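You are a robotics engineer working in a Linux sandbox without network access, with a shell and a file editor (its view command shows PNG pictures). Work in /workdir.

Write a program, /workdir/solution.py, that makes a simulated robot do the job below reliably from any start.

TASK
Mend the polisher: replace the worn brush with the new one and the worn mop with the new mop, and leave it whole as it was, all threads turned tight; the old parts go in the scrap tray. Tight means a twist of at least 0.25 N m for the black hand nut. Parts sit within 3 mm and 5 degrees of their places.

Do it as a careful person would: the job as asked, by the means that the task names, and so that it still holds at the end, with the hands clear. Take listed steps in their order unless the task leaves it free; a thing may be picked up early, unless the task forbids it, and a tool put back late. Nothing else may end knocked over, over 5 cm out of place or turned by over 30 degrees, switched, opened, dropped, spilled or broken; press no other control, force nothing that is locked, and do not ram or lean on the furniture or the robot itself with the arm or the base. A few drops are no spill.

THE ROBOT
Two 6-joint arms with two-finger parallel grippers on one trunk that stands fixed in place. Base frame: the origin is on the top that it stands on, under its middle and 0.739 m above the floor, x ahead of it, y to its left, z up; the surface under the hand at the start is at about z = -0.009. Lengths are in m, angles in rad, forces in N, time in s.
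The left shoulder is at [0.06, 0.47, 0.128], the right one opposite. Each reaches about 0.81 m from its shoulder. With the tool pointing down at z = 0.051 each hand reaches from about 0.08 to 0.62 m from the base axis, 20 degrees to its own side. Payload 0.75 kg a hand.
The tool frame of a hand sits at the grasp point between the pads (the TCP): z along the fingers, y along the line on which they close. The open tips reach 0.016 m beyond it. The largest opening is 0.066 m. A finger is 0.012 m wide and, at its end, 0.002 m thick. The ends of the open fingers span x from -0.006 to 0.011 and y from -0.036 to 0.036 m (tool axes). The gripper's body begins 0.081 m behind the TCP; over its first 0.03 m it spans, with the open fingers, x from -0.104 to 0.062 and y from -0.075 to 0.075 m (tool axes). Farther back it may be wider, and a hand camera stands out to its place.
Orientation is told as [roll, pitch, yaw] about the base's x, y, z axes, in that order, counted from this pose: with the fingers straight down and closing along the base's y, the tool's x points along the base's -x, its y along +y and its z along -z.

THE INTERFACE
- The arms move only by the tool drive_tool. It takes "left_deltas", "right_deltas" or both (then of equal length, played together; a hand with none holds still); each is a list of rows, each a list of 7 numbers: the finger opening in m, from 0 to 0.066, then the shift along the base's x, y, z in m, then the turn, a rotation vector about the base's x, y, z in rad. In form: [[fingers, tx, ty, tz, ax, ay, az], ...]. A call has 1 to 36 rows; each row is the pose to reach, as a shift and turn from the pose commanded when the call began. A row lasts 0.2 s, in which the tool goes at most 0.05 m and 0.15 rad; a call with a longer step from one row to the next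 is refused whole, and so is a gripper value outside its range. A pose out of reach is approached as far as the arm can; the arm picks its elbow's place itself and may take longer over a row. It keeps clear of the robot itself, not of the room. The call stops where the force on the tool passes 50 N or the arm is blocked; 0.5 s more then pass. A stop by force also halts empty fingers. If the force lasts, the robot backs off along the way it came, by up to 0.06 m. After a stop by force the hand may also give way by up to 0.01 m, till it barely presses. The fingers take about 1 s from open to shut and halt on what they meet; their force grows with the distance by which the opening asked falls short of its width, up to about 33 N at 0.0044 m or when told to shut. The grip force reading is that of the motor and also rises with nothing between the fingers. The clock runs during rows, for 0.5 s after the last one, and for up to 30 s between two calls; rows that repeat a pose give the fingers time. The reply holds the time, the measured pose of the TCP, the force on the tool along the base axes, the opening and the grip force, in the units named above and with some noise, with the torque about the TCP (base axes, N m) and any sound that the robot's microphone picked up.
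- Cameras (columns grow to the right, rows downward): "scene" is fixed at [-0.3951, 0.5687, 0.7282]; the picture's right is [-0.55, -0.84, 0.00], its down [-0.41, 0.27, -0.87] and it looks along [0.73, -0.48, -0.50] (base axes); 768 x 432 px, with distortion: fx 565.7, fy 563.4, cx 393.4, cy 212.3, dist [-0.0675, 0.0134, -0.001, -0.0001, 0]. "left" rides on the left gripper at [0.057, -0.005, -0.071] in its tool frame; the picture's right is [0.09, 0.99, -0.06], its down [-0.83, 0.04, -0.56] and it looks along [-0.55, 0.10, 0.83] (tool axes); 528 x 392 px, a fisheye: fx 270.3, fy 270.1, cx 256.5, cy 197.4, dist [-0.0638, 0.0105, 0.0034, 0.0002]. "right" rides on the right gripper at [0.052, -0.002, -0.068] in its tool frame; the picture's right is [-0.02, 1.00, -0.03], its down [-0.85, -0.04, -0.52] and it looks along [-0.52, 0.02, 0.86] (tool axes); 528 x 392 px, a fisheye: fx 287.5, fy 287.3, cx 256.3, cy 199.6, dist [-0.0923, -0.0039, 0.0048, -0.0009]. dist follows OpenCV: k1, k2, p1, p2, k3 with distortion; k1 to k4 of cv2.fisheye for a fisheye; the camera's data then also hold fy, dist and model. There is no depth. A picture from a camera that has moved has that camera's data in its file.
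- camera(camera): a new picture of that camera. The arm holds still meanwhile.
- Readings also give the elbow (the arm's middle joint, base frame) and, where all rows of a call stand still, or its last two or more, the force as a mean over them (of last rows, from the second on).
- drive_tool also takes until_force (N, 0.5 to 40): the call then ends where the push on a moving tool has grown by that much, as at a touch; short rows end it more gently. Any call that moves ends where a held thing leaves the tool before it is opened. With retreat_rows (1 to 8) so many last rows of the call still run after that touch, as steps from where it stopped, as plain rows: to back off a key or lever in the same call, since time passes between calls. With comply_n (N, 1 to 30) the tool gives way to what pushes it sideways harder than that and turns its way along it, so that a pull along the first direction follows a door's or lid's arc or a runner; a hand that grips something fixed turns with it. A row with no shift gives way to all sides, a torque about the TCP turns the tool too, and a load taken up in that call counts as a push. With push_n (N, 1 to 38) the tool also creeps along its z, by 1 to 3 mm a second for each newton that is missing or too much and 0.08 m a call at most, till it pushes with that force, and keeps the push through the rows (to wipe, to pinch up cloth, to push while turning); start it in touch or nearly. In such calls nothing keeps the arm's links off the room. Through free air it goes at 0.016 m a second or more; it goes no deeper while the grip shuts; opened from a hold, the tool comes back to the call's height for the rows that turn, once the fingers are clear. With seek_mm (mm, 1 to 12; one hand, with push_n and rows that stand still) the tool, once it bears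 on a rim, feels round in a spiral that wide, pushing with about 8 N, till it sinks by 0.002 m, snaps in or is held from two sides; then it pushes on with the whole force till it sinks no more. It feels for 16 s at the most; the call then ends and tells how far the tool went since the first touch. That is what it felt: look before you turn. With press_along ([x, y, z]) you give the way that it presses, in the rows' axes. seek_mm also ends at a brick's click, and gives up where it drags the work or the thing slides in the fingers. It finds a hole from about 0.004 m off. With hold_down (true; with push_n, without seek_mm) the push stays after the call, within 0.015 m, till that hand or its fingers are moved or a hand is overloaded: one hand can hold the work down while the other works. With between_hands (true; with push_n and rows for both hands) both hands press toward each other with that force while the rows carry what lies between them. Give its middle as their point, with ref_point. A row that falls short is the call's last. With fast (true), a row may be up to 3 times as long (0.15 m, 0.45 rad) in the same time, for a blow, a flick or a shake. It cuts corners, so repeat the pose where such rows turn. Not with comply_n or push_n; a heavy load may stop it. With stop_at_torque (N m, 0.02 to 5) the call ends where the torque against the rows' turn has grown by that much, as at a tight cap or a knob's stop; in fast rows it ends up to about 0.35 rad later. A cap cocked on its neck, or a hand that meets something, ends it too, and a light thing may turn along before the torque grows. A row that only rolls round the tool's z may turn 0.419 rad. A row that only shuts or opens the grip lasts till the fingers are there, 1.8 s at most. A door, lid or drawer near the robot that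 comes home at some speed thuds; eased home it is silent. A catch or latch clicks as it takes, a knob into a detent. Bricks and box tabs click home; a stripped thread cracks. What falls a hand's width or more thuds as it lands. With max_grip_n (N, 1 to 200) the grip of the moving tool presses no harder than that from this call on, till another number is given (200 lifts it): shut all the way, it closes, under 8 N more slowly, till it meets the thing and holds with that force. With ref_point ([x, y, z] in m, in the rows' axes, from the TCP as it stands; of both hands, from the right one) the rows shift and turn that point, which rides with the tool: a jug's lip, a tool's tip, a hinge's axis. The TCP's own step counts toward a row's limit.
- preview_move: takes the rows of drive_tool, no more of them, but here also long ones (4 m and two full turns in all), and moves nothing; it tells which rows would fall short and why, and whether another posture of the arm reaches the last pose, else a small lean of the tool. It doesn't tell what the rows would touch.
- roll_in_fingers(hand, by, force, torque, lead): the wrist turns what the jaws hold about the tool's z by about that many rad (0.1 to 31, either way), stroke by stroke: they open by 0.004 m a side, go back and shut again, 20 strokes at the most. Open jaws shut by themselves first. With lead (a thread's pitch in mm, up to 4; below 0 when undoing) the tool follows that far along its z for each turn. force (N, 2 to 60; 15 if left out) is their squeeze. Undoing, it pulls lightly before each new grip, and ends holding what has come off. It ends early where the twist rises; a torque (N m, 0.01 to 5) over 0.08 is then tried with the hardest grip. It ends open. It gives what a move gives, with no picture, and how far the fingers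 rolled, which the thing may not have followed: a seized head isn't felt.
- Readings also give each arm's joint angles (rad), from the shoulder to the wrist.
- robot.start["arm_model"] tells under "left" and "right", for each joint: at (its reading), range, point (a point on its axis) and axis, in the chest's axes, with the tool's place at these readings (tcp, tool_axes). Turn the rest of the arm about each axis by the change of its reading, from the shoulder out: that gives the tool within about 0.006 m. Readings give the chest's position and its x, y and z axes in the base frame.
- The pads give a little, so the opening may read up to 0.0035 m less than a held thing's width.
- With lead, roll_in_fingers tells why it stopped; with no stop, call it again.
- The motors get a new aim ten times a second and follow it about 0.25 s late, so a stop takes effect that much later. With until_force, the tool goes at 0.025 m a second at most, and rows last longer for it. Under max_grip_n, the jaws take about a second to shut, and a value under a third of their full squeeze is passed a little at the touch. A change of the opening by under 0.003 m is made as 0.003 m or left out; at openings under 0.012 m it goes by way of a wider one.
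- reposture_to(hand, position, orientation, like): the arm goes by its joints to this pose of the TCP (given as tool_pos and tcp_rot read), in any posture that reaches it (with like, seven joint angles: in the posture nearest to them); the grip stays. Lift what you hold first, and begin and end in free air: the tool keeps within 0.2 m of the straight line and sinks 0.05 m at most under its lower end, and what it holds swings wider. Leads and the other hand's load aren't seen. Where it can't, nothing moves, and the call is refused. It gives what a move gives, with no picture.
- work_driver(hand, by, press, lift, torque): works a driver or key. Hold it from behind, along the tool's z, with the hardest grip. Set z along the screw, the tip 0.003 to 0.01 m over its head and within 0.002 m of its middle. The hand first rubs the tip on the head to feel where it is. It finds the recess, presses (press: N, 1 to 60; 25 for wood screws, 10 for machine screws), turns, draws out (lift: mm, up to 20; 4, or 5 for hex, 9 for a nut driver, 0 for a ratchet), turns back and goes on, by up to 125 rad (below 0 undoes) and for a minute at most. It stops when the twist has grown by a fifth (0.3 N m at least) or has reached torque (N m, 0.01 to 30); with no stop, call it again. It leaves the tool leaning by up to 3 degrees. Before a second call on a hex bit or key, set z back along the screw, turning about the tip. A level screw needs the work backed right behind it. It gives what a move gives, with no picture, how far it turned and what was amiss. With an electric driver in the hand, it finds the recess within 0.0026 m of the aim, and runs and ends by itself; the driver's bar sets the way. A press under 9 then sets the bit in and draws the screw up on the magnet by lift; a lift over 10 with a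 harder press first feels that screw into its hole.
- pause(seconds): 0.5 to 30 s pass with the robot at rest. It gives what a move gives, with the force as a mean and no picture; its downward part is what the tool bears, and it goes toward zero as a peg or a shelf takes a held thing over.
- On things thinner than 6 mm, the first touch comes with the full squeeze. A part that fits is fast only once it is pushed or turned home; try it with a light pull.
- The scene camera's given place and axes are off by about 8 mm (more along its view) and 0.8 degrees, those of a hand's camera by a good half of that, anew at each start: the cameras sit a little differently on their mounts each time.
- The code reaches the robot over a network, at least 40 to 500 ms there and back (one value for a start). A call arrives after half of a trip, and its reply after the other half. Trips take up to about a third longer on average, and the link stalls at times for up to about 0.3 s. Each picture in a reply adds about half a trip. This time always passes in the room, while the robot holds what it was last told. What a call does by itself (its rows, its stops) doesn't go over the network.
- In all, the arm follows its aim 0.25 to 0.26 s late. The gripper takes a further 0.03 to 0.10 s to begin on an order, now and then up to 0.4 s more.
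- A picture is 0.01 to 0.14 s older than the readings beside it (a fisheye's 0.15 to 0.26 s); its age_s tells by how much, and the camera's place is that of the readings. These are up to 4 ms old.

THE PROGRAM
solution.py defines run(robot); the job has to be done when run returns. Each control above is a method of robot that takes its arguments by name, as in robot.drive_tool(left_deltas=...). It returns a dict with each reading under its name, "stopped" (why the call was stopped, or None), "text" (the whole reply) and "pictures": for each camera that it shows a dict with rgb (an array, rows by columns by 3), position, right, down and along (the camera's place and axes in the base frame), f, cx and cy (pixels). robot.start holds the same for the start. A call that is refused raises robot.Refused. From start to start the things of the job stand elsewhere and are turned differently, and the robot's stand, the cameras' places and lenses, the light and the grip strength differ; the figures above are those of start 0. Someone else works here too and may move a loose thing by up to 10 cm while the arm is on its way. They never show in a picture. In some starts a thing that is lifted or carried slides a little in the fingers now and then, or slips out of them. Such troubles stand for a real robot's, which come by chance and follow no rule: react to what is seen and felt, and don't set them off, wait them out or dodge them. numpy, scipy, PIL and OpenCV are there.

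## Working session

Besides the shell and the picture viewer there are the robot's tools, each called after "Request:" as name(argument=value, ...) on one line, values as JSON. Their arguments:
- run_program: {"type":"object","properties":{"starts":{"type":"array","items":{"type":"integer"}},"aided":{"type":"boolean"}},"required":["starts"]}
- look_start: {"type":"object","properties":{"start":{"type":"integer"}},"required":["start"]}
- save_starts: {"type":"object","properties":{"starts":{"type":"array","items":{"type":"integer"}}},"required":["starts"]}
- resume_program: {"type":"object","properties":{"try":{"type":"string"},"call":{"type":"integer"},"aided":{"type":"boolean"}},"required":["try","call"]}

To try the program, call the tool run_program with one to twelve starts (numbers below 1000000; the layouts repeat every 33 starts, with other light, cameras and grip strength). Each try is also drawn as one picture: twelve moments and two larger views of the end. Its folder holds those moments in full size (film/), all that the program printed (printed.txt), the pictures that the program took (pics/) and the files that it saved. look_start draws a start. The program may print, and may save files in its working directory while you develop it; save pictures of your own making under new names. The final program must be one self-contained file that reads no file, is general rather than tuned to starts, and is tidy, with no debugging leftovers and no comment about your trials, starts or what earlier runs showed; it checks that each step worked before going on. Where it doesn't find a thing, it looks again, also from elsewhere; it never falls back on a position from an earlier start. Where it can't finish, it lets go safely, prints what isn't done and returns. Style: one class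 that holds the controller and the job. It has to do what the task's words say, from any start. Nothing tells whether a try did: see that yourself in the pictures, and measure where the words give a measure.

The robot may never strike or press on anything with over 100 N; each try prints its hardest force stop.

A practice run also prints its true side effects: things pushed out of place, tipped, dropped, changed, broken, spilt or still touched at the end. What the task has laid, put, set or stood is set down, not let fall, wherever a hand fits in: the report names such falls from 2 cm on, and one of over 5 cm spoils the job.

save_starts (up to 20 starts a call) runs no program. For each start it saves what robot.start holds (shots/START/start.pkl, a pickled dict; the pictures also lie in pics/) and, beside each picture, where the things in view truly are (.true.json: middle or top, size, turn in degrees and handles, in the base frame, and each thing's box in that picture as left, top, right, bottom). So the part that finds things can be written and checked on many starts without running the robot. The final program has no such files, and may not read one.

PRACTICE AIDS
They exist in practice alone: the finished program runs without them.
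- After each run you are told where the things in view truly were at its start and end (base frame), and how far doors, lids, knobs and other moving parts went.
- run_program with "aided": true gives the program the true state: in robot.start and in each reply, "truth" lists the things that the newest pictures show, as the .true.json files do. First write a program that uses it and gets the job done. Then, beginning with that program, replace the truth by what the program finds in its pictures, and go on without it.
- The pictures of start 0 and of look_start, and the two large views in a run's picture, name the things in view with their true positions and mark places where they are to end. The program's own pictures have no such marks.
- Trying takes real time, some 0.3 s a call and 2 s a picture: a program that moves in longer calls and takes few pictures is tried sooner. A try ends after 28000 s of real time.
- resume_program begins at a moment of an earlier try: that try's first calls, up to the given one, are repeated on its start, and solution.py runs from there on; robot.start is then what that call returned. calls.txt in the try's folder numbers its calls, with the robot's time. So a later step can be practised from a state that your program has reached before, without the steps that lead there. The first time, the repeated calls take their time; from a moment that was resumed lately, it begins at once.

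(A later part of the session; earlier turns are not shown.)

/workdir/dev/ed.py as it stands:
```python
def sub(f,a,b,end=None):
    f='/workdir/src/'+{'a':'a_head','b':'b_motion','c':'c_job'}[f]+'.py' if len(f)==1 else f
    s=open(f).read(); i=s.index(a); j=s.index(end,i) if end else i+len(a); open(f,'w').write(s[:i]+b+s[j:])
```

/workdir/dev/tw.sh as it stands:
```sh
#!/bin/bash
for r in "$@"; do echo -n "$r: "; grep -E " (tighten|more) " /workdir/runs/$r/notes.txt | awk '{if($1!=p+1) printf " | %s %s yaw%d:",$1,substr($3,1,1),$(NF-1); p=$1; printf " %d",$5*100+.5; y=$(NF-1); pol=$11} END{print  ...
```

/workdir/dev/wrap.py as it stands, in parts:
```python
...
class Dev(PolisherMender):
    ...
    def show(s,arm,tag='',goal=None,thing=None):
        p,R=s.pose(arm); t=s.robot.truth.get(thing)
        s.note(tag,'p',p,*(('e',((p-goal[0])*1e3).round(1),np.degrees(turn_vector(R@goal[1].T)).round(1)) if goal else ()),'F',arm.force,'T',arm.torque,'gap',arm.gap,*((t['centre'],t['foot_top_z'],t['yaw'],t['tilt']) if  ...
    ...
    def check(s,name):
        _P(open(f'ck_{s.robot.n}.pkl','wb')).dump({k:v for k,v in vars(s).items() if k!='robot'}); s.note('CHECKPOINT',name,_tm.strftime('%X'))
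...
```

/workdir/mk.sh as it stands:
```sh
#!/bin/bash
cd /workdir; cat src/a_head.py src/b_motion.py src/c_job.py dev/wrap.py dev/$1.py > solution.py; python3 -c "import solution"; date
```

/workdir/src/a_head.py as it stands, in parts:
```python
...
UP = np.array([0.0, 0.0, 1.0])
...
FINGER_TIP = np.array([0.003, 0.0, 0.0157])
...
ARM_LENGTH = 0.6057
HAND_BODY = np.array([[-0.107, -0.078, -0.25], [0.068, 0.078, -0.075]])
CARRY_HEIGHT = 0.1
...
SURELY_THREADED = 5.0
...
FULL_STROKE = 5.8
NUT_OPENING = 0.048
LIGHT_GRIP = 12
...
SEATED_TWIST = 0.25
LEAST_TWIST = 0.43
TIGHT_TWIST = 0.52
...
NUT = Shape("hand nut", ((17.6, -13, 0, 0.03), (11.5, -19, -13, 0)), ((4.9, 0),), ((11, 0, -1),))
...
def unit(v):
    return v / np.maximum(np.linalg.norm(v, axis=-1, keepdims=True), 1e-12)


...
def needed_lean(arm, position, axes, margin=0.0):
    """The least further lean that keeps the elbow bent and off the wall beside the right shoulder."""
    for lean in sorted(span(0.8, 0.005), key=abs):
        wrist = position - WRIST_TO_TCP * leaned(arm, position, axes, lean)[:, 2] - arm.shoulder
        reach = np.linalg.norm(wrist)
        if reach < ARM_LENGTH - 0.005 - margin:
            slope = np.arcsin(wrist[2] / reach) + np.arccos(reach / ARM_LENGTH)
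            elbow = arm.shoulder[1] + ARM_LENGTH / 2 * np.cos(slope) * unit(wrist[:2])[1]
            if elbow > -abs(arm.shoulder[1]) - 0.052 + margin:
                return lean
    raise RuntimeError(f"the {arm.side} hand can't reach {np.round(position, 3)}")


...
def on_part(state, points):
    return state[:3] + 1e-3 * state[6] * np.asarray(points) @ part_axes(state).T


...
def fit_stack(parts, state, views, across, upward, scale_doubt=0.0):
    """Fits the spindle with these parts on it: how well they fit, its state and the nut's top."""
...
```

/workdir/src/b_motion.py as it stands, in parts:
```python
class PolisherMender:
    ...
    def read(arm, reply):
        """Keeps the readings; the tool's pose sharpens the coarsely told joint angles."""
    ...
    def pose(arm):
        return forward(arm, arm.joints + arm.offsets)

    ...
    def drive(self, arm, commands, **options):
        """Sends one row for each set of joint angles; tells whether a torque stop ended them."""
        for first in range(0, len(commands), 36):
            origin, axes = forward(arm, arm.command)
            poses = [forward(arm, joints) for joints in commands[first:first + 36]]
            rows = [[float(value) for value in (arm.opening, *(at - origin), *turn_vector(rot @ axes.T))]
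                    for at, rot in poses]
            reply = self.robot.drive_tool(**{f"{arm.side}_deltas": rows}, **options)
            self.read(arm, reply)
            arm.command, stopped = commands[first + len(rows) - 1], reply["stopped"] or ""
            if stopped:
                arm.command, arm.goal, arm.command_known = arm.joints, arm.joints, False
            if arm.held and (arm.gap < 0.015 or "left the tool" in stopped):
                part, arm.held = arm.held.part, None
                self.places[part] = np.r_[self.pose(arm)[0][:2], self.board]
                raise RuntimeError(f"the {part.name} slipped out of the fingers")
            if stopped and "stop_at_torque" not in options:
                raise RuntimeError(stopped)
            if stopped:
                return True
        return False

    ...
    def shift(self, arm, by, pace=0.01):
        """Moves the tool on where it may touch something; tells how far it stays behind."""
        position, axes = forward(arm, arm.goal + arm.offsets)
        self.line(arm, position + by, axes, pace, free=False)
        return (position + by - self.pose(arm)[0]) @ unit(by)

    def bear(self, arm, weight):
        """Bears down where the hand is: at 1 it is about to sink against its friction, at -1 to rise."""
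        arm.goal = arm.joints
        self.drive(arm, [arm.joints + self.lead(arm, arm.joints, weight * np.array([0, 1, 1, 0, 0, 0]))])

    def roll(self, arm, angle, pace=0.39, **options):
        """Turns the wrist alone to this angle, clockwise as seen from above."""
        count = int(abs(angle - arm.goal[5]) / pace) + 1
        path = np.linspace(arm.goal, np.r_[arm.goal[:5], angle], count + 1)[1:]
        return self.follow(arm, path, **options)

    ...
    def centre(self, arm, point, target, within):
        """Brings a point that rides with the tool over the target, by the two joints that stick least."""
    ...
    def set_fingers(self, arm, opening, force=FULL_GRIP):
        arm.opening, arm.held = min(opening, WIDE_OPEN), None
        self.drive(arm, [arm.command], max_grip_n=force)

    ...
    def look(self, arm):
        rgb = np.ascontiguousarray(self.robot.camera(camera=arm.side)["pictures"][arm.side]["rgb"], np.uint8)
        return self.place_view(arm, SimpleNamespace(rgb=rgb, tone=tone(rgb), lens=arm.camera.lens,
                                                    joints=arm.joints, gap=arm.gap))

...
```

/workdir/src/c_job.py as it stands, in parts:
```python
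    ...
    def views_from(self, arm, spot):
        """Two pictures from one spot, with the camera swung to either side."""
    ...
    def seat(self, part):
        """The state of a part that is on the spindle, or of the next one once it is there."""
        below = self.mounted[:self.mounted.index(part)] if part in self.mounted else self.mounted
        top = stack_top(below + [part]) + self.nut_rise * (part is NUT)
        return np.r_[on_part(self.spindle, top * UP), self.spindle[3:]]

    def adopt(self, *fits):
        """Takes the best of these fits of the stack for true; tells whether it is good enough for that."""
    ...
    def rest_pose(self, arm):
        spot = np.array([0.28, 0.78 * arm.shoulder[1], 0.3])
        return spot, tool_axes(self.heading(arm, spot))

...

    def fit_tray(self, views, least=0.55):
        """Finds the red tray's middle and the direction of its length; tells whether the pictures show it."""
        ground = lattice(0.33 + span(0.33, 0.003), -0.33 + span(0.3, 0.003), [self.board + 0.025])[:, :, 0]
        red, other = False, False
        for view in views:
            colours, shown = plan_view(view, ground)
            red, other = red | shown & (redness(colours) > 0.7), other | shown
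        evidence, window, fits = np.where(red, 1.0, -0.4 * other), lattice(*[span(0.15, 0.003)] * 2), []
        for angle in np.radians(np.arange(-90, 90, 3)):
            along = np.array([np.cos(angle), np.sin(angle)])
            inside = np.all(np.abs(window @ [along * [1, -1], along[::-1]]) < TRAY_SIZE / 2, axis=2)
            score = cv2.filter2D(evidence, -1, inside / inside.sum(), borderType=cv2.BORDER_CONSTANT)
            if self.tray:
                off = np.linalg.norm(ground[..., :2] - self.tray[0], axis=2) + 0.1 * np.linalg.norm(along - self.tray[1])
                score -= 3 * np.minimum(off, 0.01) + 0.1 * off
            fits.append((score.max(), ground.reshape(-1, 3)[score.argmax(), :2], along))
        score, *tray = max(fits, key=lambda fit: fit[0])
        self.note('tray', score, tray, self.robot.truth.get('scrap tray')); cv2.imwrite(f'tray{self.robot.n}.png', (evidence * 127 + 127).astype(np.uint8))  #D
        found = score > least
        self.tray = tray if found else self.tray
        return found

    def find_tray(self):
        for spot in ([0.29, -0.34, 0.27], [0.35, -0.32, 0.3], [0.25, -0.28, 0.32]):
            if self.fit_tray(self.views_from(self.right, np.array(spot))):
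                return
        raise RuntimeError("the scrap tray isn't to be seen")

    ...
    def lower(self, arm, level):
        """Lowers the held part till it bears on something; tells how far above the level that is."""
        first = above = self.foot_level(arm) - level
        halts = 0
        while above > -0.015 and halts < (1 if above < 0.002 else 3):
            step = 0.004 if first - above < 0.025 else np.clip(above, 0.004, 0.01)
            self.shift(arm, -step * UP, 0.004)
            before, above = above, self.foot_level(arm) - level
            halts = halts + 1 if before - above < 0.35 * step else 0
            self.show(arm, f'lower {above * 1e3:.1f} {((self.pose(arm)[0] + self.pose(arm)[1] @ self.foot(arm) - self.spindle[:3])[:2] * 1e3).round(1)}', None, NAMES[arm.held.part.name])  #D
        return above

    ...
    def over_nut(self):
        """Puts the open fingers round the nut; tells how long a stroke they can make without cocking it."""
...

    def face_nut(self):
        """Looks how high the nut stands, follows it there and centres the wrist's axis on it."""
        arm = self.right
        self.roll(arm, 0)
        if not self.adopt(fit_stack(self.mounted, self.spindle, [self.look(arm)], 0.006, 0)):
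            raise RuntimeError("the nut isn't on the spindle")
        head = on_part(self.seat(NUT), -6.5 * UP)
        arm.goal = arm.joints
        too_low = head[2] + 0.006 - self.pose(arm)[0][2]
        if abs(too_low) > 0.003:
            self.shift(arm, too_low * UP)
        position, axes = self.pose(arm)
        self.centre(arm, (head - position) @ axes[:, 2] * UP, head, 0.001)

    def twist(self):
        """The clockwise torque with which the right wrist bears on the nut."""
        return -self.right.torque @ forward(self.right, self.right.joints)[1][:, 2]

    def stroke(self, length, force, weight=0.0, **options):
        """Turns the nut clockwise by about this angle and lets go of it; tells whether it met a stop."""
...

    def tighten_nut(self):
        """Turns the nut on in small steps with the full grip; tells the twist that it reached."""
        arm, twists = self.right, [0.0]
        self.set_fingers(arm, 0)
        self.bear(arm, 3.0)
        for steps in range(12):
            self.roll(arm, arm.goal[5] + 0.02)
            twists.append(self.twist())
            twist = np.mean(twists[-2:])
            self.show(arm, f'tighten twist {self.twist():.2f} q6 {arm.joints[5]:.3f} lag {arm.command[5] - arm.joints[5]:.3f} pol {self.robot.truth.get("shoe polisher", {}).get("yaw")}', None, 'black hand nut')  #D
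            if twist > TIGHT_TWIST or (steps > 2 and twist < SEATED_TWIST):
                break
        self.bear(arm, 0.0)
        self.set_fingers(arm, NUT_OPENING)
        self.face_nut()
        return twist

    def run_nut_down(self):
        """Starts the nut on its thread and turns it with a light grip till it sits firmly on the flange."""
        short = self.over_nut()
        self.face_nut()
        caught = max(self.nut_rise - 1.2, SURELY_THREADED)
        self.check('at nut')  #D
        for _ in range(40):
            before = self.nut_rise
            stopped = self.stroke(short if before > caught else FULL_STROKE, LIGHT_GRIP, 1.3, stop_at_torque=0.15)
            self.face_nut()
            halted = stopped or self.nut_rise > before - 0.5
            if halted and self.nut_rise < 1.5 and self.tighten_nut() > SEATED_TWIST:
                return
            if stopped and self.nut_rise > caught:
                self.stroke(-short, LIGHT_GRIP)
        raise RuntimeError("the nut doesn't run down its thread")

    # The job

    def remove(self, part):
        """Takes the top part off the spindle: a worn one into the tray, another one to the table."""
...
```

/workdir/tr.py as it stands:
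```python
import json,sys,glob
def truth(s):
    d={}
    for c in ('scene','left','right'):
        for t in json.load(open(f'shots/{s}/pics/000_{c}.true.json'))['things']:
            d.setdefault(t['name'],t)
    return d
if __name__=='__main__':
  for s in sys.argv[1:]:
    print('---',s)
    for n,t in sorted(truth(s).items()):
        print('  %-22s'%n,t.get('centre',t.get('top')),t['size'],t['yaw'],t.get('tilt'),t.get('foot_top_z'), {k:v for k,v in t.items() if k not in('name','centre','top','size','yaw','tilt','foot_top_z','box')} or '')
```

```bash
cd /workdir && python3 - <<'E'
import sys; sys.path.insert(0,'dev')
from ed import sub
# wall
sub('a','''            slope = np.arcsin(wrist[2] / reach) + np.arccos(reach / ARM_LENGTH)
            elbow = arm.shoulder[1] + ARM_LENGTH / 2 * np.cos(slope) * unit(wrist[:2])[1]
            if elbow > -abs(arm.shoulder[1]) - 0.052 + margin:
''','''            slope = np.arcsin(wrist[2] / reach) + np.arccos(reach / ARM_LENGTH) + ELBOW_ANGLE
            elbow = arm.shoulder[1] + ELBOW_RADIUS * np.cos(slope) * unit(wrist[:2])[1]
            if elbow > -abs(arm.shoulder[1]) - ELBOW_ROOM + margin:
''')
sub('a','HAND_BODY =','ELBOW_RADIUS = 0.32\nELBOW_ANGLE = 0.275\nELBOW_ROOM = 0.066\nHAND_BODY =')
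sub('a','NUT_OPENING = 0.048','NUT_OPENING = 0.056')
# stops reset both hands
sub('b','''            if stopped:
                arm.command, arm.goal, arm.command_known = arm.joints, arm.joints, False
''','''            for other in (self.left, self.right) if stopped else ():
                self.read(other, reply)
                other.command, other.goal, other.command_known = other.joints, other.joints, False
''')
sub('c',"spot = np.array([0.28, 0.78 * arm.shoulder[1], 0.3])","spot = np.array([0.3, 0.8 * arm.shoulder[1], 0.3])")
sub('c',"halts < (1 if above < 0.002 else 3)","halts < (1 if above < 0.002 or arm.force[2] > 20 else 3)")
sub('c',"def fit_tray(self, views, least=0.55):","def fit_tray(self, views, least):")
sub('c',"self.fit_tray(self.views_from(self.right, np.array(spot))):","self.fit_tray(self.views_from(self.right, np.array(spot)), 0.3 if self.tray else 0.55):")
sub('c','''    def face_nut(self):''','''    def face_nut(self, beside=0.0):
        """Looks how high the nut stands and follows it there, to have it on the wrist's axis or just beside it."""
        arm = self.right
        self.roll(arm, 0)
        if not self.adopt(fit_stack(self.mounted, self.spindle, [self.look(arm)], 0.008, 0)):
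            raise RuntimeError("the nut isn't on the spindle")
        head = on_part(self.seat(NUT), -6.5 * UP)
        for tries in range(3):
            arm.goal, too_low = arm.joints, head[2] + 0.0075 - self.pose(arm)[0][2]
            if abs(too_low) > 0.003:
                self.shift(arm, too_low * UP)
            elif tries:
                break
            position, axes = self.pose(arm)
            self.centre(arm, np.array([beside, 0, (head - position) @ axes[:, 2]]), head, 0.001)

''','    def twist(self)')
sub('c','''    def tighten_nut(self):''','''    def tighten_nut(self):
        """Turns the nut on in small steps with the middle of the pads; tells the twist that it reached."""
        arm, twists = self.right, [0.0]
        self.face_nut(FINGER_TIP[0])
        self.set_fingers(arm, 0)
        self.bear(arm, 3.0)
        while len(twists) < 15 and np.mean(twists[-2:]) < TIGHT_TWIST:
            self.roll(arm, arm.goal[5] + 0.02)
            twists.append(self.twist())
            self.show(arm, f'tighten twist {self.twist():.2f} q6 {arm.joints[5]:.3f} lag {arm.command[5] - arm.joints[5]:.3f} pol {self.robot.truth.get("shoe polisher", {}).get("yaw")}', None, 'black hand nut')  #D
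        self.bear(arm, 0.0)
        self.set_fingers(arm, NUT_OPENING)
        return np.convolve(twists, [0.5, 0.5]).max()

    def run_nut_down(self):
        """Starts the nut on its thread and turns it with a light grip, at last slowly, till it sits firmly."""
        short = self.over_nut()
        self.face_nut()
        caught = max(self.nut_rise - 1.2, SURELY_THREADED)
        self.check('at nut')  #D
        for _ in range(40):
            before = self.nut_rise
            if before > caught:
                stopped = self.stroke(short, LIGHT_GRIP, 1.3, pace=0.2, stop_at_torque=0.15)
            elif before > 2:
                stopped = self.stroke(FULL_STROKE, LIGHT_GRIP, 0.6, stop_at_torque=0.15)
            else:
                stopped = self.stroke(2.7, LIGHT_GRIP, 0.8, pace=0.08, stop_at_torque=0.15)
            self.face_nut()
            halted = stopped or self.nut_rise > before - 0.2
            if halted and self.nut_rise < 1.5 and self.tighten_nut() > SEATED_TWIST:
                return
            if stopped and self.nut_rise > caught:
                self.stroke(-short, LIGHT_GRIP)
        raise RuntimeError("the nut doesn't run down its thread")

''','    # The job')
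E
for r in 019_start0 019_start8 019_start22 020_start1 020_start2 023_start3 023_start4 023_start7 023_start11 023_start13; do echo -n "$r: "; awk '/at nut/{f=1} f' runs/$r/notes.txt | python3 -c "
import sys,re
o=[]
for l in sys.stdin:
    if 'STOP' in l: o.append('STOP')
    m=re.search(r'stroke ([\d.\-]+) twist ([\d.\-]+) q6 ([\d.\-]+) rise ([\d.\-]+)',l)
    if m: o.append(f'{m[4]}({m[2]},{m[3]})')
    if 'tighten' in l and o[-1]!='T': o.append('T')
print(' '.join(o).replace('0.0','.0').replace('0.1','.1'))
"; done
```

```text
019_start0: 6.6(.11,0.58) 6.7(.09,0.59) 7.5(.00,0.59) 6.4(.07,0.59) 6.9(.08,0.58) 5.8(.08,0.59) 5.3(.06,2.90) 2.9(.09,2.90) 2.6(.04,2.90) 0.3(.07,2.90) STOP -0.9(-.13,-0.33) T
019_start8: 9.9(.09,1.19) 8.8(.05,1.20) 8.5(.06,2.90) 7.0(.05,2.90) 5.8(.03,2.89) 4.4(.03,2.90) 3.0(.03,2.89) 1.6(.02,2.90) STOP 0.4(-.14,0.62) T
019_start22: 8.4(.06,1.20) 7.6(.04,1.20) 7.4(.09,1.20) 6.1(.09,2.90) 5.3(.06,2.90) 4.0(.05,2.90) 2.2(.10,2.90) 1.3(.08,2.90) STOP -1.2(-.08,-0.34) T
020_start1: 6.8(.06,1.20) 6.2(-.01,1.20) 6.0(.03,1.20) 5.2(.06,2.90) 4.0(.07,2.90) 2.5(.01,2.90) 1.4(.06,2.90) STOP 0.4(-0.35,-0.63) T
020_start2: 6.9(.05,1.19) 6.6(.04,1.20) 6.1(.08,1.20) 5.5(.08,2.90) 4.3(.03,2.90) 3.1(.06,2.89) 1.0(.08,2.90) -.0(.01,2.90) STOP -1.0(-0.33,2.86) T
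023_start3: 8.5(.02,1.19) 7.6(.04,1.20) 7.1(-.00,2.90) 5.7(.05,2.90) 4.3(.07,2.90) 3.0(.07,2.89) 1.7(.06,2.90) STOP 0.3(-0.20,0.56) T
023_start4: 6.5(.04,0.81) 6.1(.04,0.81) 5.6(.05,0.81) 5.5(.04,0.81) 4.9(.05,2.89) 4.3(.09,2.90) 3.7(.08,2.90) STOP 1.0(-.10,1.07) T 0.3(.04,2.89) STOP -0.9(-0.23,-1.82) T
023_start7: 9.2(.08,1.19) 8.1(.04,1.20) 7.5(.03,2.90) 6.1(.05,2.90) 4.8(.01,2.90) 3.3(.10,2.90) 1.9(.01,2.89) 0.6(.09,2.89) -0.2(.01,2.90) T STOP -0.4(-.12,2.06) T STOP -1.4(-.14,-2.66) T
023_start11: 10.4(.04,1.19) 1.1(.06,1.19) 9.4(.05,1.19) 8.9(.07,2.90) 7.7(.08,2.89) 6.3(.05,2.90) 5.0(.03,2.89) 3.5(.03,2.90) 2.1(.02,2.90) STOP 0.7(-.08,-.05) T
023_start13: 9.3(-.02,1.19) 8.0(.00,2.89) 6.0(.01,2.90) 5.8(.10,2.89) 4.1(.08,2.89) 3.0(.04,2.89) 1.6(.07,2.90) STOP 0.2(.00,.01) T
```

```bash
cd /workdir && python3 - <<'E'
import sys; sys.path.insert(0,'dev')
from ed import sub
sub('c','''        short = self.over_nut()
        self.face_nut()
        caught''','''        short, rises, stopped = self.over_nut(), [np.inf, np.inf], False
        self.check('at nut')  #D
        for _ in range(50):
            self.face_nut()
            rises.append(self.nut_rise)
            if rises[-1] < 1.5 and (stopped or rises[-1] > rises[-3] - 0.4):
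                if self.tighten_nut() > SEATED_TWIST:
                    return
                self.face_nut()
            if rises[-1] > max(rises[2] - 1.2, SURELY_THREADED):
                if stopped:
                    self.stroke(-short, LIGHT_GRIP)
                length, weight, pace = short, 1.3, 0.2
            elif rises[-1] > 2.3:
                length, weight, pace = FULL_STROKE, 0.6, 0.39
            else:
                length, weight, pace = 2.7, 0.7, 0.08
            stopped = self.stroke(length, LIGHT_GRIP, weight, pace=pace, stop_at_torque=0.15)
''','''        raise RuntimeError("the nut doesn't run down''')
sub('c',"        if self.tighten_nut() < LEAST_TWIST:\n","        if not any(self.tighten_nut() > LEAST_TWIST for _ in range(3)):\n")
sub('c','''        for tries in range(5):
            try:''','''        for tries in range(MOST_TRIES + 1):
            try:''')
sub('c',"if tries == 4:","if tries == MOST_TRIES:")
sub('a',"TIGHT_TWIST = 0.52\n","TIGHT_TWIST = 0.52\nMOST_TRIES = 8\n")
E
cat dev/x7.py; cat dev/mock.py; ./mk.sh x7
```

```text
def experiment(m):
    m.mend()
# crude offline stand-in: ideal arm, upright cylinders, to test the job's logic and reach
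import sys,pickle,os,time; sys.path.insert(0,'/workdir')
import solution as S
from solution import *
from tr import truth
COL={'hand nut':[(25,25,25)]*2,'flange':[(120,120,125)]*2,'new mop':[(150,40,30),(225,220,205)],'worn mop':[(140,40,30),(130,115,85)],'new brush':[(200,150,60),(150,70,25)],'worn brush':[(200,150,60),(60,45,30)],'black brush':[(200,150,60),(20,20,20)],'spindle':[(150,150,155)]*4}
class Mock:
    class Refused(Exception): pass
    def __init__(s,n,events=()):
        os.chdir('/workdir'); s.start=pickle.load(open(f'shots/{n}/start.pkl','rb')); T=s.T=truth(n); s.m=PolisherMender(s); s.t=0; s.events=dict(events); s.n=0
        p=T.get('shoe polisher') or dict(centre=([T[k] for k in ('black hand nut','worn mop','black disc brush','steel flange','worn brush') if k in T]+[dict(centre=[.36,.02])])[0]['centre'],foot_top_z=[0,.21]); s.board=p['foot_top_z'][0]; s.tip=np.r_[p['centre'][:2],p['foot_top_z'][1]]; s.s=(s.tip[2]-s.board)/.2065; s.k=s.s*1e-3
        s.P={SPINDLE:s.tip.copy()}; z=-124.5
        for q in (BLACK_BRUSH,WORN_BRUSH,WORN_MOP,FLANGE,NUT): z+=q.height; s.P[q]=s.tip+z*s.k*UP
        for q,d in ((NEW_BRUSH,(.3,.15)),(NEW_MOP,(.25,.35))):
            t=T.get(q.name); s.P[q]=np.r_[t['centre'][:2] if t else d,s.board+q.height*s.k]
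        s.tray=T.get('scrap tray',dict(centre=[.35,-.32],yaw=90)); s.held={'left':None,'right':None}; s.thread=True; s.seat=s.P[NUT][2]; s.tq=0; s.minel=0; s.carry=0
        for a in (s.m.left,s.m.right): a.cmd=a.joints.copy(); a.gap=.066
    def reply(s,stop=None):
        r={'stopped':stop,'t':round(s.t,1),'text':''}
        for a in (s.m.left,s.m.right):
            p,R=forward(a,a.joints); d=a.side
            r.update({d+'_tool_pos':p,d+'_tcp_rot':Rotation.from_matrix(R@FINGERS_DOWN).as_euler('xyz'),d+'_joint angles':np.insert(a.joints,2,0),d+'_finger_gap':a.gap,d+'_wrist_force':[0,0,0],d+'_ft_torque':[0,0,s.tq]})
        r['truth']=[dict(name=NAMES.get(q.name,'shoe polisher'),centre=p.round(3),foot_top_z=0,yaw=0,tilt=0) for q,p in s.P.items()]
        return r
    def floor(s,q):
        p=s.P[q]
        if np.hypot(*(p-s.tip)[:2])<.04:
            if np.hypot(*(p-s.tip)[:2])>.003 and p[2]-q.height*s.k>s.tip[2]-.012: return s.tip[2]
            return max(x[2] for o,x in s.P.items() if o not in (q,SPINDLE) and np.hypot(*(x-s.tip)[:2])<.01 and x[2]<p[2])+(.0075 if q is NUT else 0)
        return s.board-.009 if p[0]<.16 else s.board+.004*(p[1]<-.2)
    def reposture_to(s,hand,position,orientation,like):
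        a=getattr(s.m,hand); a.cmd=a.joints=inverse(a,np.array(position),Rotation.from_euler('xyz',orientation).as_matrix()@FINGERS_DOWN,a.joints); s.t+=2; return s.reply()
    def pause(s,seconds): s.t+=seconds; return s.reply()
    def drive_tool(s,stop_at_torque=None,max_grip_n=None,**k):
        side='left' if 'left_deltas' in k else 'right'; a=getattr(s.m,side); rows=np.array(k[side+'_deltas']); p0,R0=forward(a,a.cmd); prev=(p0,R0); assert len(rows)<=36; s.t+=.7
        for row in rows:
            s.t+=.2; p,R=p0+row[1:4],turn(row[4:])@R0; dv=turn_vector(R@prev[1].T); pure=np.linalg.norm(np.cross(dv,R[:,2]))<.002 and np.linalg.norm(p-prev[0])<1e-4
            if np.linalg.norm(p-prev[0])>.05 or np.linalg.norm(dv)>(.419 if pure else .15) or not 0<=row[0]<=.066: raise s.Refused('step')
            prev=p,R; a.cmd=inverse(a,p,R,a.cmd); old=a.joints
            a.joints=np.clip(a.joints,a.cmd-s.m.lead(a,a.cmd,np.ones(6)),a.cmd-s.m.lead(a,a.cmd,-np.ones(6))); p,R=forward(a,a.joints); h=s.held[side]
            if side=='right': s.minel=min(s.minel,(a.shoulder+turn((a.joints-a.model_joints)[0]*a.axes[0])@turn((a.joints-a.model_joints)[1]*a.axes[1])@(a.points[2]-a.points[1]))[1])
            if h and row[0]>.02:
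                if not(h[0] is NUT and s.thread):
                    f=s.floor(h[0])+h[0].height*s.k
                    if s.P[h[0]][2]-f>.004: print('FALL',h[0].name,s.P[h[0]][2]-f)
                    s.P[h[0]][2]=f
                    if np.hypot(*(s.P[h[0]]-s.tip)[:2])<.006 and f-h[0].height*s.k<s.tip[2]-.001: s.P[h[0]][:2]=s.tip[:2]; s.thread=s.thread or (h[0] is NUT and NEW_MOP in s.P and np.hypot(*(s.P[NEW_MOP]-s.tip)[:2])<.006)
                h=s.held[side]=None; s.tq=0
            if not h:
                a.gap=row[0]
                if row[0]<.02:
                    tip=p+R@FINGER_TIP; c=[q for q,x in s.P.items() if q is not SPINDLE and np.hypot(*(x-tip)[:2])<.01 and .003<x[2]-tip[2]<.028]
                    if c: q=max(c,key=lambda q:s.P[q][2]); s.held[side]=(q,R.T@(s.P[q]-p)); a.gap=2*q.tiers[0][0]*s.k-.002
                    s.t+=.9
            else:
                q=h[0]; x=p+R@h[1]; d=(a.joints-old)[5]/2/np.pi*.0015
                if q is NUT and not s.thread and d>2e-5 and np.linalg.norm(x-np.r_[s.tip[:2],s.seat+.0075])<.003: s.thread=True; s.P[q]=np.r_[s.tip[:2],s.seat+.0075]
                if q is NUT and s.thread:
                    a.joints=np.r_[old[:5],a.joints[5]]; p,R=forward(a,a.joints); x=p+R@h[1]
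                    z=s.P[q][2]-d; s.tq=max(0,s.tq+(s.seat-z)*3e4) if z<s.seat+1e-7 else 0; s.P[q][2]=max(z,s.seat); s.thread=z<s.seat+.0075; fix=s.P[q][2]-x[2]
                    if stop_at_torque and s.tq>stop_at_torque: s.tq=min(s.tq,stop_at_torque+.05); a.cmd=a.joints; return s.reply('torque')
                else:
                    s.P[q]=x; fix=max(0,s.floor(q)+q.height*s.k-x[2]); s.P[q]=x+fix*UP
                    if x[2]>.07 and np.hypot(*(x-s.tip)[:2])>.16 and s.events.pop('drop '+side+' '+q.name,0):
                        s.P[q][2]=s.floor(q)+q.height*s.k; s.held[side]=None; a.gap=0; a.cmd=a.joints; return s.reply('the held thing left the tool')
                if abs(fix)>1e-4:
                    try: a.joints=inverse(a,p+fix*UP,R,a.joints)
                    except RuntimeError: a.joints=old
            for q in s.P:
                if np.linalg.norm(s.P[q]-p)<.15 and ('move '+q.name) in s.events: s.P[q]=s.P[q]+np.r_[s.events.pop('move '+q.name),0]
        return s.reply()
    def camera(s,camera):
        a=getattr(s.m,camera); p,R=forward(a,a.joints); e=(p+R@a.camera.eye).astype('f'); s.n+=1
        if not hasattr(a,'rays'): a.rays=sight_lines(a.camera.lens,lattice(np.arange(392.),np.arange(528.))[...,::-1]).reshape(-1,3).astype('f')
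        D=a.rays@(R@a.camera.axes).T.astype('f'); D[:,2]=np.minimum(D[:,2],-1e-3); dep=(s.board-.005-e[2])/D[:,2]; G=e+D*dep[:,None]
        im=np.where(((G[:,0]>.17)&(G[:,0]<.48)&(np.abs(G[:,1])<.36))[:,None],[95.,105,100],[190.,170,120])
        G=(e+D*((s.board+.025-e[2])/D[:,2])[:,None]-np.r_[s.tray['centre'][:2],0])@turn(np.radians(s.tray['yaw'])*UP); im[(np.abs(G[:,0])<.065)&(np.abs(G[:,1])<.12)]=[150,38,30]
        C=[(s.tip,.08,s.board,s.board+.07,(50,85,65),())]+[(x,t[0]*s.k,x[2]+t[1]*s.k,x[2]+t[2]*s.k,COL[q.name][i],[(r*s.k,COL[q.name][0] if r>8 else (5,5,5)) for r,z in q.rings if abs(z-t[2])<2]) for q,x in s.P.items() for i,t in enumerate(q.tiers)]
        for x,r,z0,z1,col,rings in C:
            c=np.r_[x[:2],(z0+z1)/2]-e; I=np.nonzero((D@c)**2>c@c-r*r-(z1-z0)**2/4)[0]; d=D[I]; o=(e-x)[:2]
            A=(d[:,:2]**2).sum(1); B=d[:,:2]@o; disc=B*B-A*(o@o-r*r); sq=np.sqrt(np.maximum(disc,0)); t0=(-B-sq)/A; t1=(-B+sq)/A; ta=(z1-e[2])/d[:,2]; tb=(z0-e[2])/d[:,2]
            t=np.maximum(t0,ta); ok=(disc>0)&(t<np.minimum(t1,tb))&(t<dep[I]+.02*(z0<s.board))&(t>0); cc=np.where((ta>t0)[:,None],1,.55)*np.array(col)
            for rr,c2 in rings: cc[(ta>t0)&(np.linalg.norm(o+d[:,:2]*t[:,None],axis=1)<rr)]=c2
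            im[I[ok]]=cc[ok]; dep[I[ok]]=t[ok]-.02*(z0<s.board)*0
        return {'pictures':{camera:{'rgb':im.reshape(392,528,3).astype(np.uint8)}}}
if __name__=='__main__':
    Dev.calibrate=lambda s,arm,views: views
    ev=eval(os.environ.get('EV','{}'))
    for n in map(int,sys.argv[1:]):
        t0=time.time(); r=Mock(n,ev); os.makedirs('/tmp/mock',exist_ok=True); os.chdir('/tmp/mock'); S.run(r)
        print(n,'t',round(r.t),'pics',r.n,'elbow %.3f'%r.minel,'on:',[q.name for q,x in r.P.items() if np.hypot(*(x-r.tip)[:2])<.003][2:],'rise %.1f'%((r.P[NUT][2]-r.seat)*1e3),'cpu',round(time.time()-t0),flush=True)
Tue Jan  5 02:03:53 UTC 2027
```

```bash
cd /workdir && nproc
(for g in "4 11 14 15" "16 18 19 20"; do OMP_NUM_THREADS=1 python3 dev/mock.py $g & done; wait) 2>&1 | tail -30
```

```text
2
The polisher is mended.
4 t 851 pics 116 elbow -0.489 on: ['flange', 'hand nut', 'new brush', 'new mop'] rise 0.0 cpu 29
The polisher is mended.
16 t 823 pics 113 elbow -0.490 on: ['flange', 'hand nut', 'new brush', 'new mop'] rise 0.0 cpu 29
The polisher is mended.
11 t 798 pics 112 elbow -0.492 on: ['flange', 'hand nut', 'new brush', 'new mop'] rise 0.0 cpu 29
The polisher is mended.
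18 t 805 pics 112 elbow -0.489 on: ['flange', 'hand nut', 'new brush', 'new mop'] rise 0.0 cpu 29
The polisher is mended.
14 t 795 pics 112 elbow -0.490 on: ['flange', 'hand nut', 'new brush', 'new mop'] rise 0.0 cpu 29
The polisher is mended.
19 t 822 pics 113 elbow -0.489 on: ['flange', 'hand nut', 'new brush', 'new mop'] rise 0.0 cpu 29
The polisher is mended.
20 t 824 pics 113 elbow -0.492 on: ['flange', 'hand nut', 'new brush', 'new mop'] rise 0.0 cpu 29
The polisher is mended.
15 t 857 pics 117 elbow -0.491 on: ['flange', 'hand nut', 'new brush', 'new mop'] rise 0.0 cpu 30
```

Request:
run_program(starts=[4,9,10,12,14,15], aided=true)

```text
start 4: the program ran to its end; ended at 979 s after 715 calls; force stops 0; side effects: none; picture: runs/024_start4/film.png
truly, at the start (base frame, m): black disc brush middle [0.361, -0.009, 0.097], turned -93.0 degrees; new brush middle [0.324, 0.136, 0.02], turned 80.0 degrees; new mop middle [0.285, 0.419, 0.009], turned 98.0 degrees; steel flange middle [0.361, -0.009, 0.179], turned -93.0 degrees; black hand nut middle [0.361, -0.009, 0.196], turned 22.0 degrees; worn brush middle [0.361, -0.009, 0.129], turned -93.0 degrees; worn mop middle [0.361, -0.009, 0.159], turned -93.0 degrees; scrap top [0.32, -0.308, 0.008], turned 82.0 degrees; shoe polisher middle [0.361, -0.009, 0.101], turned -93.0 degrees; polisher work board middle [0.351, -0.009, 0.0], turned -93.0 degrees; scrap tray middle [0.32, -0.308, 0.018], turned 82.0 degrees
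truly, at the end (base frame, m): black disc brush middle [0.361, -0.009, 0.097], turned -93.0 degrees; new brush middle [0.36, -0.01, 0.129], turned 25.0 degrees; new mop middle [0.361, -0.01, 0.159], turned 4.0 degrees; steel flange middle [0.36, -0.009, 0.179], turned -100.0 degrees; black hand nut middle [0.361, -0.009, 0.194], turned -33.0 degrees; worn brush middle [0.271, -0.306, 0.024], turned -72.0 degrees; worn mop middle [0.369, -0.321, 0.022], turned -125.0 degrees; scrap top [0.32, -0.308, 0.008], turned 82.0 degrees; scrap tray middle [0.32, -0.308, 0.018], turned 82.0 degrees; polisher leaflet middle [0.623, 0.242, 0.128], turned -93.0 degrees
The polisher is mended.

start 9: the program ran to its end; ended at 1134 s after 792 calls; force stops 0; side effects: none; picture: runs/024_start9/film.png
truly, at the start (base frame, m): black disc brush middle [0.363, -0.042, 0.109], turned -80.0 degrees; new brush middle [0.237, 0.094, 0.025], turned 147.0 degrees; new mop middle [0.168, 0.251, 0.022], turned 32.0 degrees; steel flange middle [0.363, -0.042, 0.197], turned -80.0 degrees; black hand nut middle [0.363, -0.042, 0.213], turned -80.0 degrees; worn brush middle [0.363, -0.042, 0.143], turned -80.0 degrees; worn mop middle [0.363, -0.042, 0.176], turned -80.0 degrees; scrap top [0.397, -0.34, 0.011], turned 114.0 degrees; shoe polisher middle [0.363, -0.042, 0.113], turned -80.0 degrees; polisher work board middle [0.345, -0.05, 0.003], turned -83.0 degrees; polisher leaflet middle [0.579, 0.249, 0.132], turned -82.0 degrees; scrap tray middle [0.397, -0.34, 0.021], turned 114.0 degrees
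truly, at the end (base frame, m): black disc brush middle [0.364, -0.04, 0.109], turned -81.0 degrees; new brush middle [0.364, -0.04, 0.143], turned 101.0 degrees; new mop middle [0.364, -0.04, 0.175], turned -14.0 degrees; steel flange middle [0.364, -0.04, 0.197], turned -80.0 degrees; black hand nut middle [0.364, -0.04, 0.213], turned -9.0 degrees; worn brush middle [0.358, -0.347, 0.029], turned -109.0 degrees; worn mop middle [0.458, -0.312, 0.027], turned -111.0 degrees; scrap top [0.398, -0.339, 0.011], turned 114.0 degrees; scrap tray middle [0.398, -0.339, 0.021], turned 114.0 degrees; polisher leaflet middle [0.579, 0.249, 0.132], turned -82.0 degrees; shoe polisher middle [0.364, -0.04, 0.113], turned -81.0 degrees; polisher work board middle [0.346, -0.049, 0.003], turned -83.0 degrees
Trouble: the new mop slipped out of the fingers.
The polisher is mended.

start 10: the program ran to its end; ended at 976 s after 650 calls; force stops 0; side effects: none; picture: runs/024_start10/film.png
truly, at the start (base frame, m): black disc brush middle [0.358, -0.058, 0.1], turned -88.0 degrees; new brush middle [0.375, 0.124, 0.022], turned -8.0 degrees; new mop middle [0.256, 0.234, 0.02], turned 133.0 degrees; steel flange middle [0.358, -0.058, 0.182], turned -88.0 degrees; black hand nut middle [0.358, -0.058, 0.196], turned -88.0 degrees; worn brush middle [0.358, -0.058, 0.132], turned -88.0 degrees; worn mop middle [0.358, -0.058, 0.162], turned -88.0 degrees; scrap top [0.356, -0.335, 0.01], turned 107.0 degrees; shoe polisher middle [0.358, -0.058, 0.104], turned -88.0 degrees; polisher work board middle [0.348, -0.059, 0.001], turned -88.0 degrees; scrap tray middle [0.356, -0.335, 0.02], turned 107.0 degrees; polisher leaflet middle [0.588,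 0.25, 0.13], turned -88.0 degrees
truly, at the end (base frame, m): black disc brush middle [0.359, -0.058, 0.1], turned -88.0 degrees; new brush middle [0.359, -0.058, 0.132], turned -73.0 degrees; new mop middle [0.359, -0.058, 0.161], turned 73.0 degrees; steel flange middle [0.358, -0.057, 0.182], turned -88.0 degrees; black hand nut middle [0.359, -0.058, 0.196], turned -3.0 degrees; worn brush middle [0.314, -0.345, 0.026], turned -125.0 degrees; worn mop middle [0.416, -0.319, 0.024], turned -127.0 degrees; scrap top [0.357, -0.334, 0.01], turned 107.0 degrees; scrap tray middle [0.357, -0.334, 0.02], turned 107.0 degrees; polisher leaflet middle [0.588, 0.25, 0.13], turned -88.0 degrees; shoe polisher middle [0.359, -0.058, 0.104], turned -88.0 degrees; polisher work board middle [0.349, -0.058, 0.001], turned -88.0 degrees
The polisher is mended.

start 12: the program ran to its end; ended at 990 s after 786 calls; force stops 0; side effects: none; picture: runs/024_start12/film.png
truly, at the start (base frame, m): black disc brush middle [0.382, -0.038, 0.105], turned -90.0 degrees; new brush middle [0.356, 0.126, 0.023], turned -103.0 degrees; new mop middle [0.199, 0.384, 0.012], turned -88.0 degrees; steel flange middle [0.382, -0.038, 0.192], turned -90.0 degrees; black hand nut middle [0.382, -0.038, 0.21], turned 141.0 degrees; worn brush middle [0.382, -0.038, 0.139], turned -90.0 degrees; worn mop middle [0.382, -0.038, 0.171], turned -90.0 degrees; scrap top [0.401, -0.337, 0.01], turned 97.0 degrees; scrap tray middle [0.401, -0.337, 0.02], turned 97.0 degrees; polisher leaflet middle [0.579, 0.277, 0.13], turned -83.0 degrees
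truly, at the end (base frame, m): black disc brush middle [0.382, -0.038, 0.105], turned -90.0 degrees; new brush middle [0.383, -0.038, 0.139], turned -149.0 degrees; new mop middle [0.382, -0.038, 0.17], turned -166.0 degrees; steel flange middle [0.382, -0.038, 0.192], turned -91.0 degrees; black hand nut middle [0.382, -0.038, 0.208], turned -95.0 degrees; worn brush middle [0.348, -0.336, 0.027], turned -121.0 degrees; worn mop middle [0.452, -0.336, 0.025], turned -125.0 degrees; scrap top [0.401, -0.337, 0.01], turned 97.0 degrees; scrap tray middle [0.401, -0.337, 0.02], turned 97.0 degrees; polisher leaflet middle [0.579, 0.277, 0.13], turned -83.0 degrees; shoe polisher middle [0.382, -0.038, 0.109], turned -90.0 degrees; polisher work board middle [0.36, -0.048, 0.002], turned -84.0 degrees
The polisher is mended.

start 14: the program ran to its end; ended at 1266 s after 726 calls; force stops 0; side effects: none; picture: runs/024_start14/film.png
truly, at the start (base frame, m): black disc brush middle [0.356, -0.103, 0.096], turned -94.0 degrees; new brush middle [0.301, 0.039, 0.019], turned -79.0 degrees; new mop middle [0.282, 0.221, 0.017], turned 65.0 degrees; steel flange middle [0.356, -0.103, 0.177], turned -94.0 degrees; black hand nut middle [0.356, -0.103, 0.194], turned 54.0 degrees; worn brush middle [0.356, -0.103, 0.128], turned -94.0 degrees; worn mop middle [0.356, -0.103, 0.158], turned -94.0 degrees; scrap top [0.319, -0.41, 0.008], turned 87.0 degrees; shoe polisher middle [0.356, -0.103, 0.1], turned -94.0 degrees; polisher work board middle [0.347, -0.102, -0.001], turned -94.0 degrees; scrap tray middle [0.319, -0.41, 0.018], turned 87.0 degrees
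truly, at the end (base frame, m): black disc brush middle [0.357, -0.102, 0.096], turned -95.0 degrees; new brush middle [0.356, -0.102, 0.128], turned -136.0 degrees; new mop middle [0.357, -0.102, 0.157], turned -2.0 degrees; steel flange middle [0.357, -0.102, 0.177], turned -96.0 degrees; black hand nut middle [0.357, -0.102, 0.192], turned -100.0 degrees; worn brush middle [0.26, -0.412, 0.023], turned -130.0 degrees; worn mop middle [0.367, -0.417, 0.022], turned -136.0 degrees; scrap top [0.32, -0.41, 0.008], turned 87.0 degrees; scrap tray middle [0.32, -0.41, 0.018], turned 87.0 degrees; shoe polisher middle [0.357, -0.102, 0.1], turned -95.0 degrees; polisher work board middle [0.347, -0.102, -0.001], turned -94.0 degrees; polisher leaflet middle [0.629, 0.184, 0.128], turned -95.0 degrees
The polisher is mended.

start 15: the program ran to its end; ended at 811 s after 623 calls; force stops 0; side effects: none; picture: runs/024_start15/film.png
truly, at the start (base frame, m): black disc brush middle [0.335, 0.007, 0.104], turned -97.0 degrees; new brush middle [0.196, 0.148, 0.025], turned -17.0 degrees; new mop middle [0.144, 0.274, 0.022], turned 86.0 degrees; steel flange middle [0.335, 0.007, 0.187], turned -97.0 degrees; black hand nut middle [0.335, 0.007, 0.203], turned 4.0 degrees; worn brush middle [0.335, 0.007, 0.136], turned -97.0 degrees; worn mop middle [0.335, 0.007, 0.167], turned -97.0 degrees; scrap top [0.353, -0.309, 0.012], turned 97.0 degrees; shoe polisher middle [0.335, 0.007, 0.108], turned -97.0 degrees; scrap tray middle [0.353, -0.309, 0.022], turned 97.0 degrees; polisher work board middle [0.318, -0.014, 0.004], turned -83.0 degrees; polisher leaflet middle [0.545, 0.312, 0.133], turned -82.0 degrees
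truly, at the end (base frame, m): black disc brush middle [0.335, 0.008, 0.104], turned -97.0 degrees; new brush middle [0.335, 0.008, 0.136], turned -52.0 degrees; new mop middle [0.335, 0.008, 0.166], turned 43.0 degrees; steel flange middle [0.055, -0.059, 0.006], turned 136.0 degrees; black hand nut middle [0.098, -0.155, 0.009], turned -25.0 degrees; worn brush middle [0.298, -0.308, 0.029], turned -110.0 degrees; worn mop middle [0.405, -0.311, 0.027], turned -132.0 degrees; scrap top [0.353, -0.308, 0.012], turned 97.0 degrees; polisher work board middle [0.319, -0.014, 0.004], turned -83.0 degrees; shoe polisher middle [0.335, 0.008, 0.108], turned -97.0 degrees; polisher leaflet middle [0.545, 0.312, 0.133], turned -82.0 degrees; scrap tray middle [0.353, -0.308, 0.022], turned 97.0 degrees
Trouble: the new brush slipped out of the fingers.
Trouble: the flange slipped out of the fingers.
Trouble: row 1 steps farther than a row can; nothing moved.
Trouble: row 1 steps farther than a row can; nothing moved.
Trouble: row 1 steps farther than a row can; nothing moved.
Trouble: row 1 steps farther than a row can; nothing moved.
Trouble: row 1 steps farther than a row can; nothing moved.
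Trouble: row 1 steps farther than a row can; nothing moved.
Trouble: row 1 steps farther than a row can; nothing moved.
Trouble: row 1 steps farther than a row can; nothing moved.
Not done: put the flange on; screw the hand nut on tight.
```

```bash
cd /workdir; ls runs | tail -6; grep -n "TROUBLE" runs/024_start15/notes.txt | head -4; awk '/TROUBLE the flange/{f=1} f' runs/024_start15/notes.txt | head -60 | cut -c1-200; dev/tw.sh 024_start4 024_start9 024_start10 024_start12 024_start14
```

```text
024_start10
024_start12
024_start14
024_start15
024_start4
024_start9
96:394 530.6 TROUBLE the new brush slipped out of the fingers
178:552 738.8 TROUBLE the flange slipped out of the fingers
210:587 782.8 TROUBLE row 1 steps farther than a row can; nothing moved
252:591 786.9 TROUBLE row 1 steps farther than a row can; nothing moved
552 738.8 TROUBLE the flange slipped out of the fingers
Traceback (most recent call last):
  File "solution.py", line 1236, in attempt
    step(*parts)
    ~~~~^^^^^^^^
  File "solution.py", line 1199, in mount
    self.slide_on(part)
    ~~~~~~~~~~~~~^^^^^^
  File "solution.py", line 1047, in slide_on
    self.travel(arm, *self.upright_pose(arm, tip + 0.022 * UP))
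    ~~~~~~~~~~~^^^^^^^^^^^^^^^^^^^^^^^^^^^^^^^^^^^^^^^^^^^^^^^^
  File "solution.py", line 593, in travel
    self.route(arm, [(first, rot), (passing, between), (last, axes), (position, axes)])
    ~~~~~~~~~~^^^^^^^^^^^^^^^^^^^^^^^^^^^^^^^^^^^^^^^^^^^^^^^^^^^^^^^^^^^^^^^^^^^^^^^^^
  File "solution.py", line 549, in route
    self.follow(arm, np.array(path[1:]) - arm.offsets, 0.3 * free)
    ~~~~~~~~~~~^^^^^^^^^^^^^^^^^^^^^^^^^^^^^^^^^^^^^^^^^^^^^^^^^^^
  File "solution.py", line 1295, in follow
    q0=arm.joints; r=super().follow(arm,path,free,**k); _MOVES.append((s.robot.n,arm.side,free,arm.command_known,q0,path[-1],arm.joints,arm.command,np.sign(path[-1]-(path[-2] if len(path)>1 else q0))*
                     ~~~~~~~~~~~~~~^^^^^^^^^^^^^^^^^^^
  File "solution.py", line 535, in follow
    stopped = self.drive(arm, commands + commands[-1:], **options)
  File "solution.py", line 500, in drive
    raise RuntimeError(f"the {part.name} slipped out of the fingers")
RuntimeError: the flange slipped out of the fingers
552 738.8 CHECKPOINT trouble 02:24:03
568 759.6 stack [0.3401 0.0011 0.2125 0.9714] [(3, 0.7, 0.0), (4, 0.5, 0.0)] rise nan
574 767.8 lying flange [ 0.1607 -0.0365  0.0286  0.0485  0.1965] [0.1181] [-0.0491] ([0.055, -0.059, 0.006], [0.0, 0.012], 136.0, 0)
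574 767.8 lying flange [ 0.1032 -0.1567  0.0242  0.      0.    ] [0.333] [0.0488] ([0.055, -0.059, 0.006], [0.0, 0.012], 136.0, 0)
580 775.1 lying flange [ 0.1065 -0.1583  0.0229  0.0857  0.1845] [0.2968] [0.0451] ([0.055, -0.059, 0.006], [0.0, 0.012], 136.0, 0)
580 775.1 lying flange [ 0.0594 -0.0599  0.013   0.      0.    ] [0.7049] [0.0578] ([0.055, -0.059, 0.006], [0.0, 0.012], 136.0, 0)
586 781.7 lying flange [ 0.06   -0.0614  0.0158  0.      0.    ] [0.6819] [0.0365] ([0.055, -0.059, 0.006], [0.0, 0.012], 136.0, 0)
587 782.8 TROUBLE row 1 steps farther than a row can; nothing moved
Traceback (most recent call last):
  File "solution.py", line 1236, in attempt
    step(*parts)
    ~~~~^^^^^^^^
  File "solution.py", line 1198, in mount
    self.pick_up(part)
    ~~~~~~~~~~~~^^^^^^
  File "solution.py", line 1038, in pick_up
    self.lift(arm, part, state, self.spindle_lean(part))
    ~~~~~~~~~^^^^^^^^^^^^^^^^^^^^^^^^^^^^^^^^^^^^^^^^^^^
  File "solution.py", line 1011, in lift
    self.grasp(arm, part, state, lean)
    ~~~~~~~~~~^^^^^^^^^^^^^^^^^^^^^^^^
  File "solution.py", line 899, in grasp
    self.reach_down(arm, position, axes, state[:3], 0.001)
    ~~~~~~~~~~~~~~~^^^^^^^^^^^^^^^^^^^^^^^^^^^^^^^^^^^^^^^
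  File "solution.py", line 885, in reach_down
    self.line(arm, position + above * UP, axes, 0.006)
    ~~~~~~~~~^^^^^^^^^^^^^^^^^^^^^^^^^^^^^^^^^^^^^^^^^
  File "solution.py", line 552, in line
    self.route(arm, [(position, axes)], pace, free)
    ~~~~~~~~~~^^^^^^^^^^^^^^^^^^^^^^^^^^^^^^^^^^^^^
  File "solution.py", line 549, in route
    self.follow(arm, np.array(path[1:]) - arm.offsets, 0.3 * free)
    ~~~~~~~~~~~^^^^^^^^^^^^^^^^^^^^^^^^^^^^^^^^^^^^^^^^^^^^^^^^^^^
  File "solution.py", line 1295, in follow
    q0=arm.joints; r=super().follow(arm,path,free,**k); _MOVES.append((s.robot.n,arm.side,free,arm.command_known,q0,path[-1],arm.joints,arm.command,np.sign(path[-1]-(path[-2] if len(path)>1 else q0))*
024_start4:  | 671 t yaw-21: 18 29 29 31 38 31 37 41 37 41 37 43 44 43 | 691 t yaw-31: 15 32 49 53 52 -> yaw -33.0 pol -93.0
024_start9:  | 716 t yaw5: 15 22 22 23 21 17 21 11 13 28 29 32 31 32 | 737 t yaw-1: 10 30 33 34 36 38 41 35 35 34 32 26 19 17 | 759 t yaw-5: 14 28 45 45 47 47 50 46 48 43 48 45 46 45 -> yaw -9.0 pol -81.0
024_start10:  | 605 t yaw10: 13 24 32 36 34 32 36 39 43 47 50 50 51 53 | 627 t yaw-2: 18 33 53 55 -> yaw -2.0 pol -88.0
024_start12:  | 737 t yaw-77: 19 22 21 28 20 27 26 26 34 31 35 32 42 33 | 757 t yaw-87: 21 37 34 41 40 45 44 48 54 55 -> yaw -95.0 pol -90.0
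024_start14:  | 681 t yaw-84: 18 29 30 30 35 33 34 40 38 43 44 44 49 52 | 701 t yaw-97: 19 32 48 49 53 59 -> yaw -99.0 pol -95.0
```

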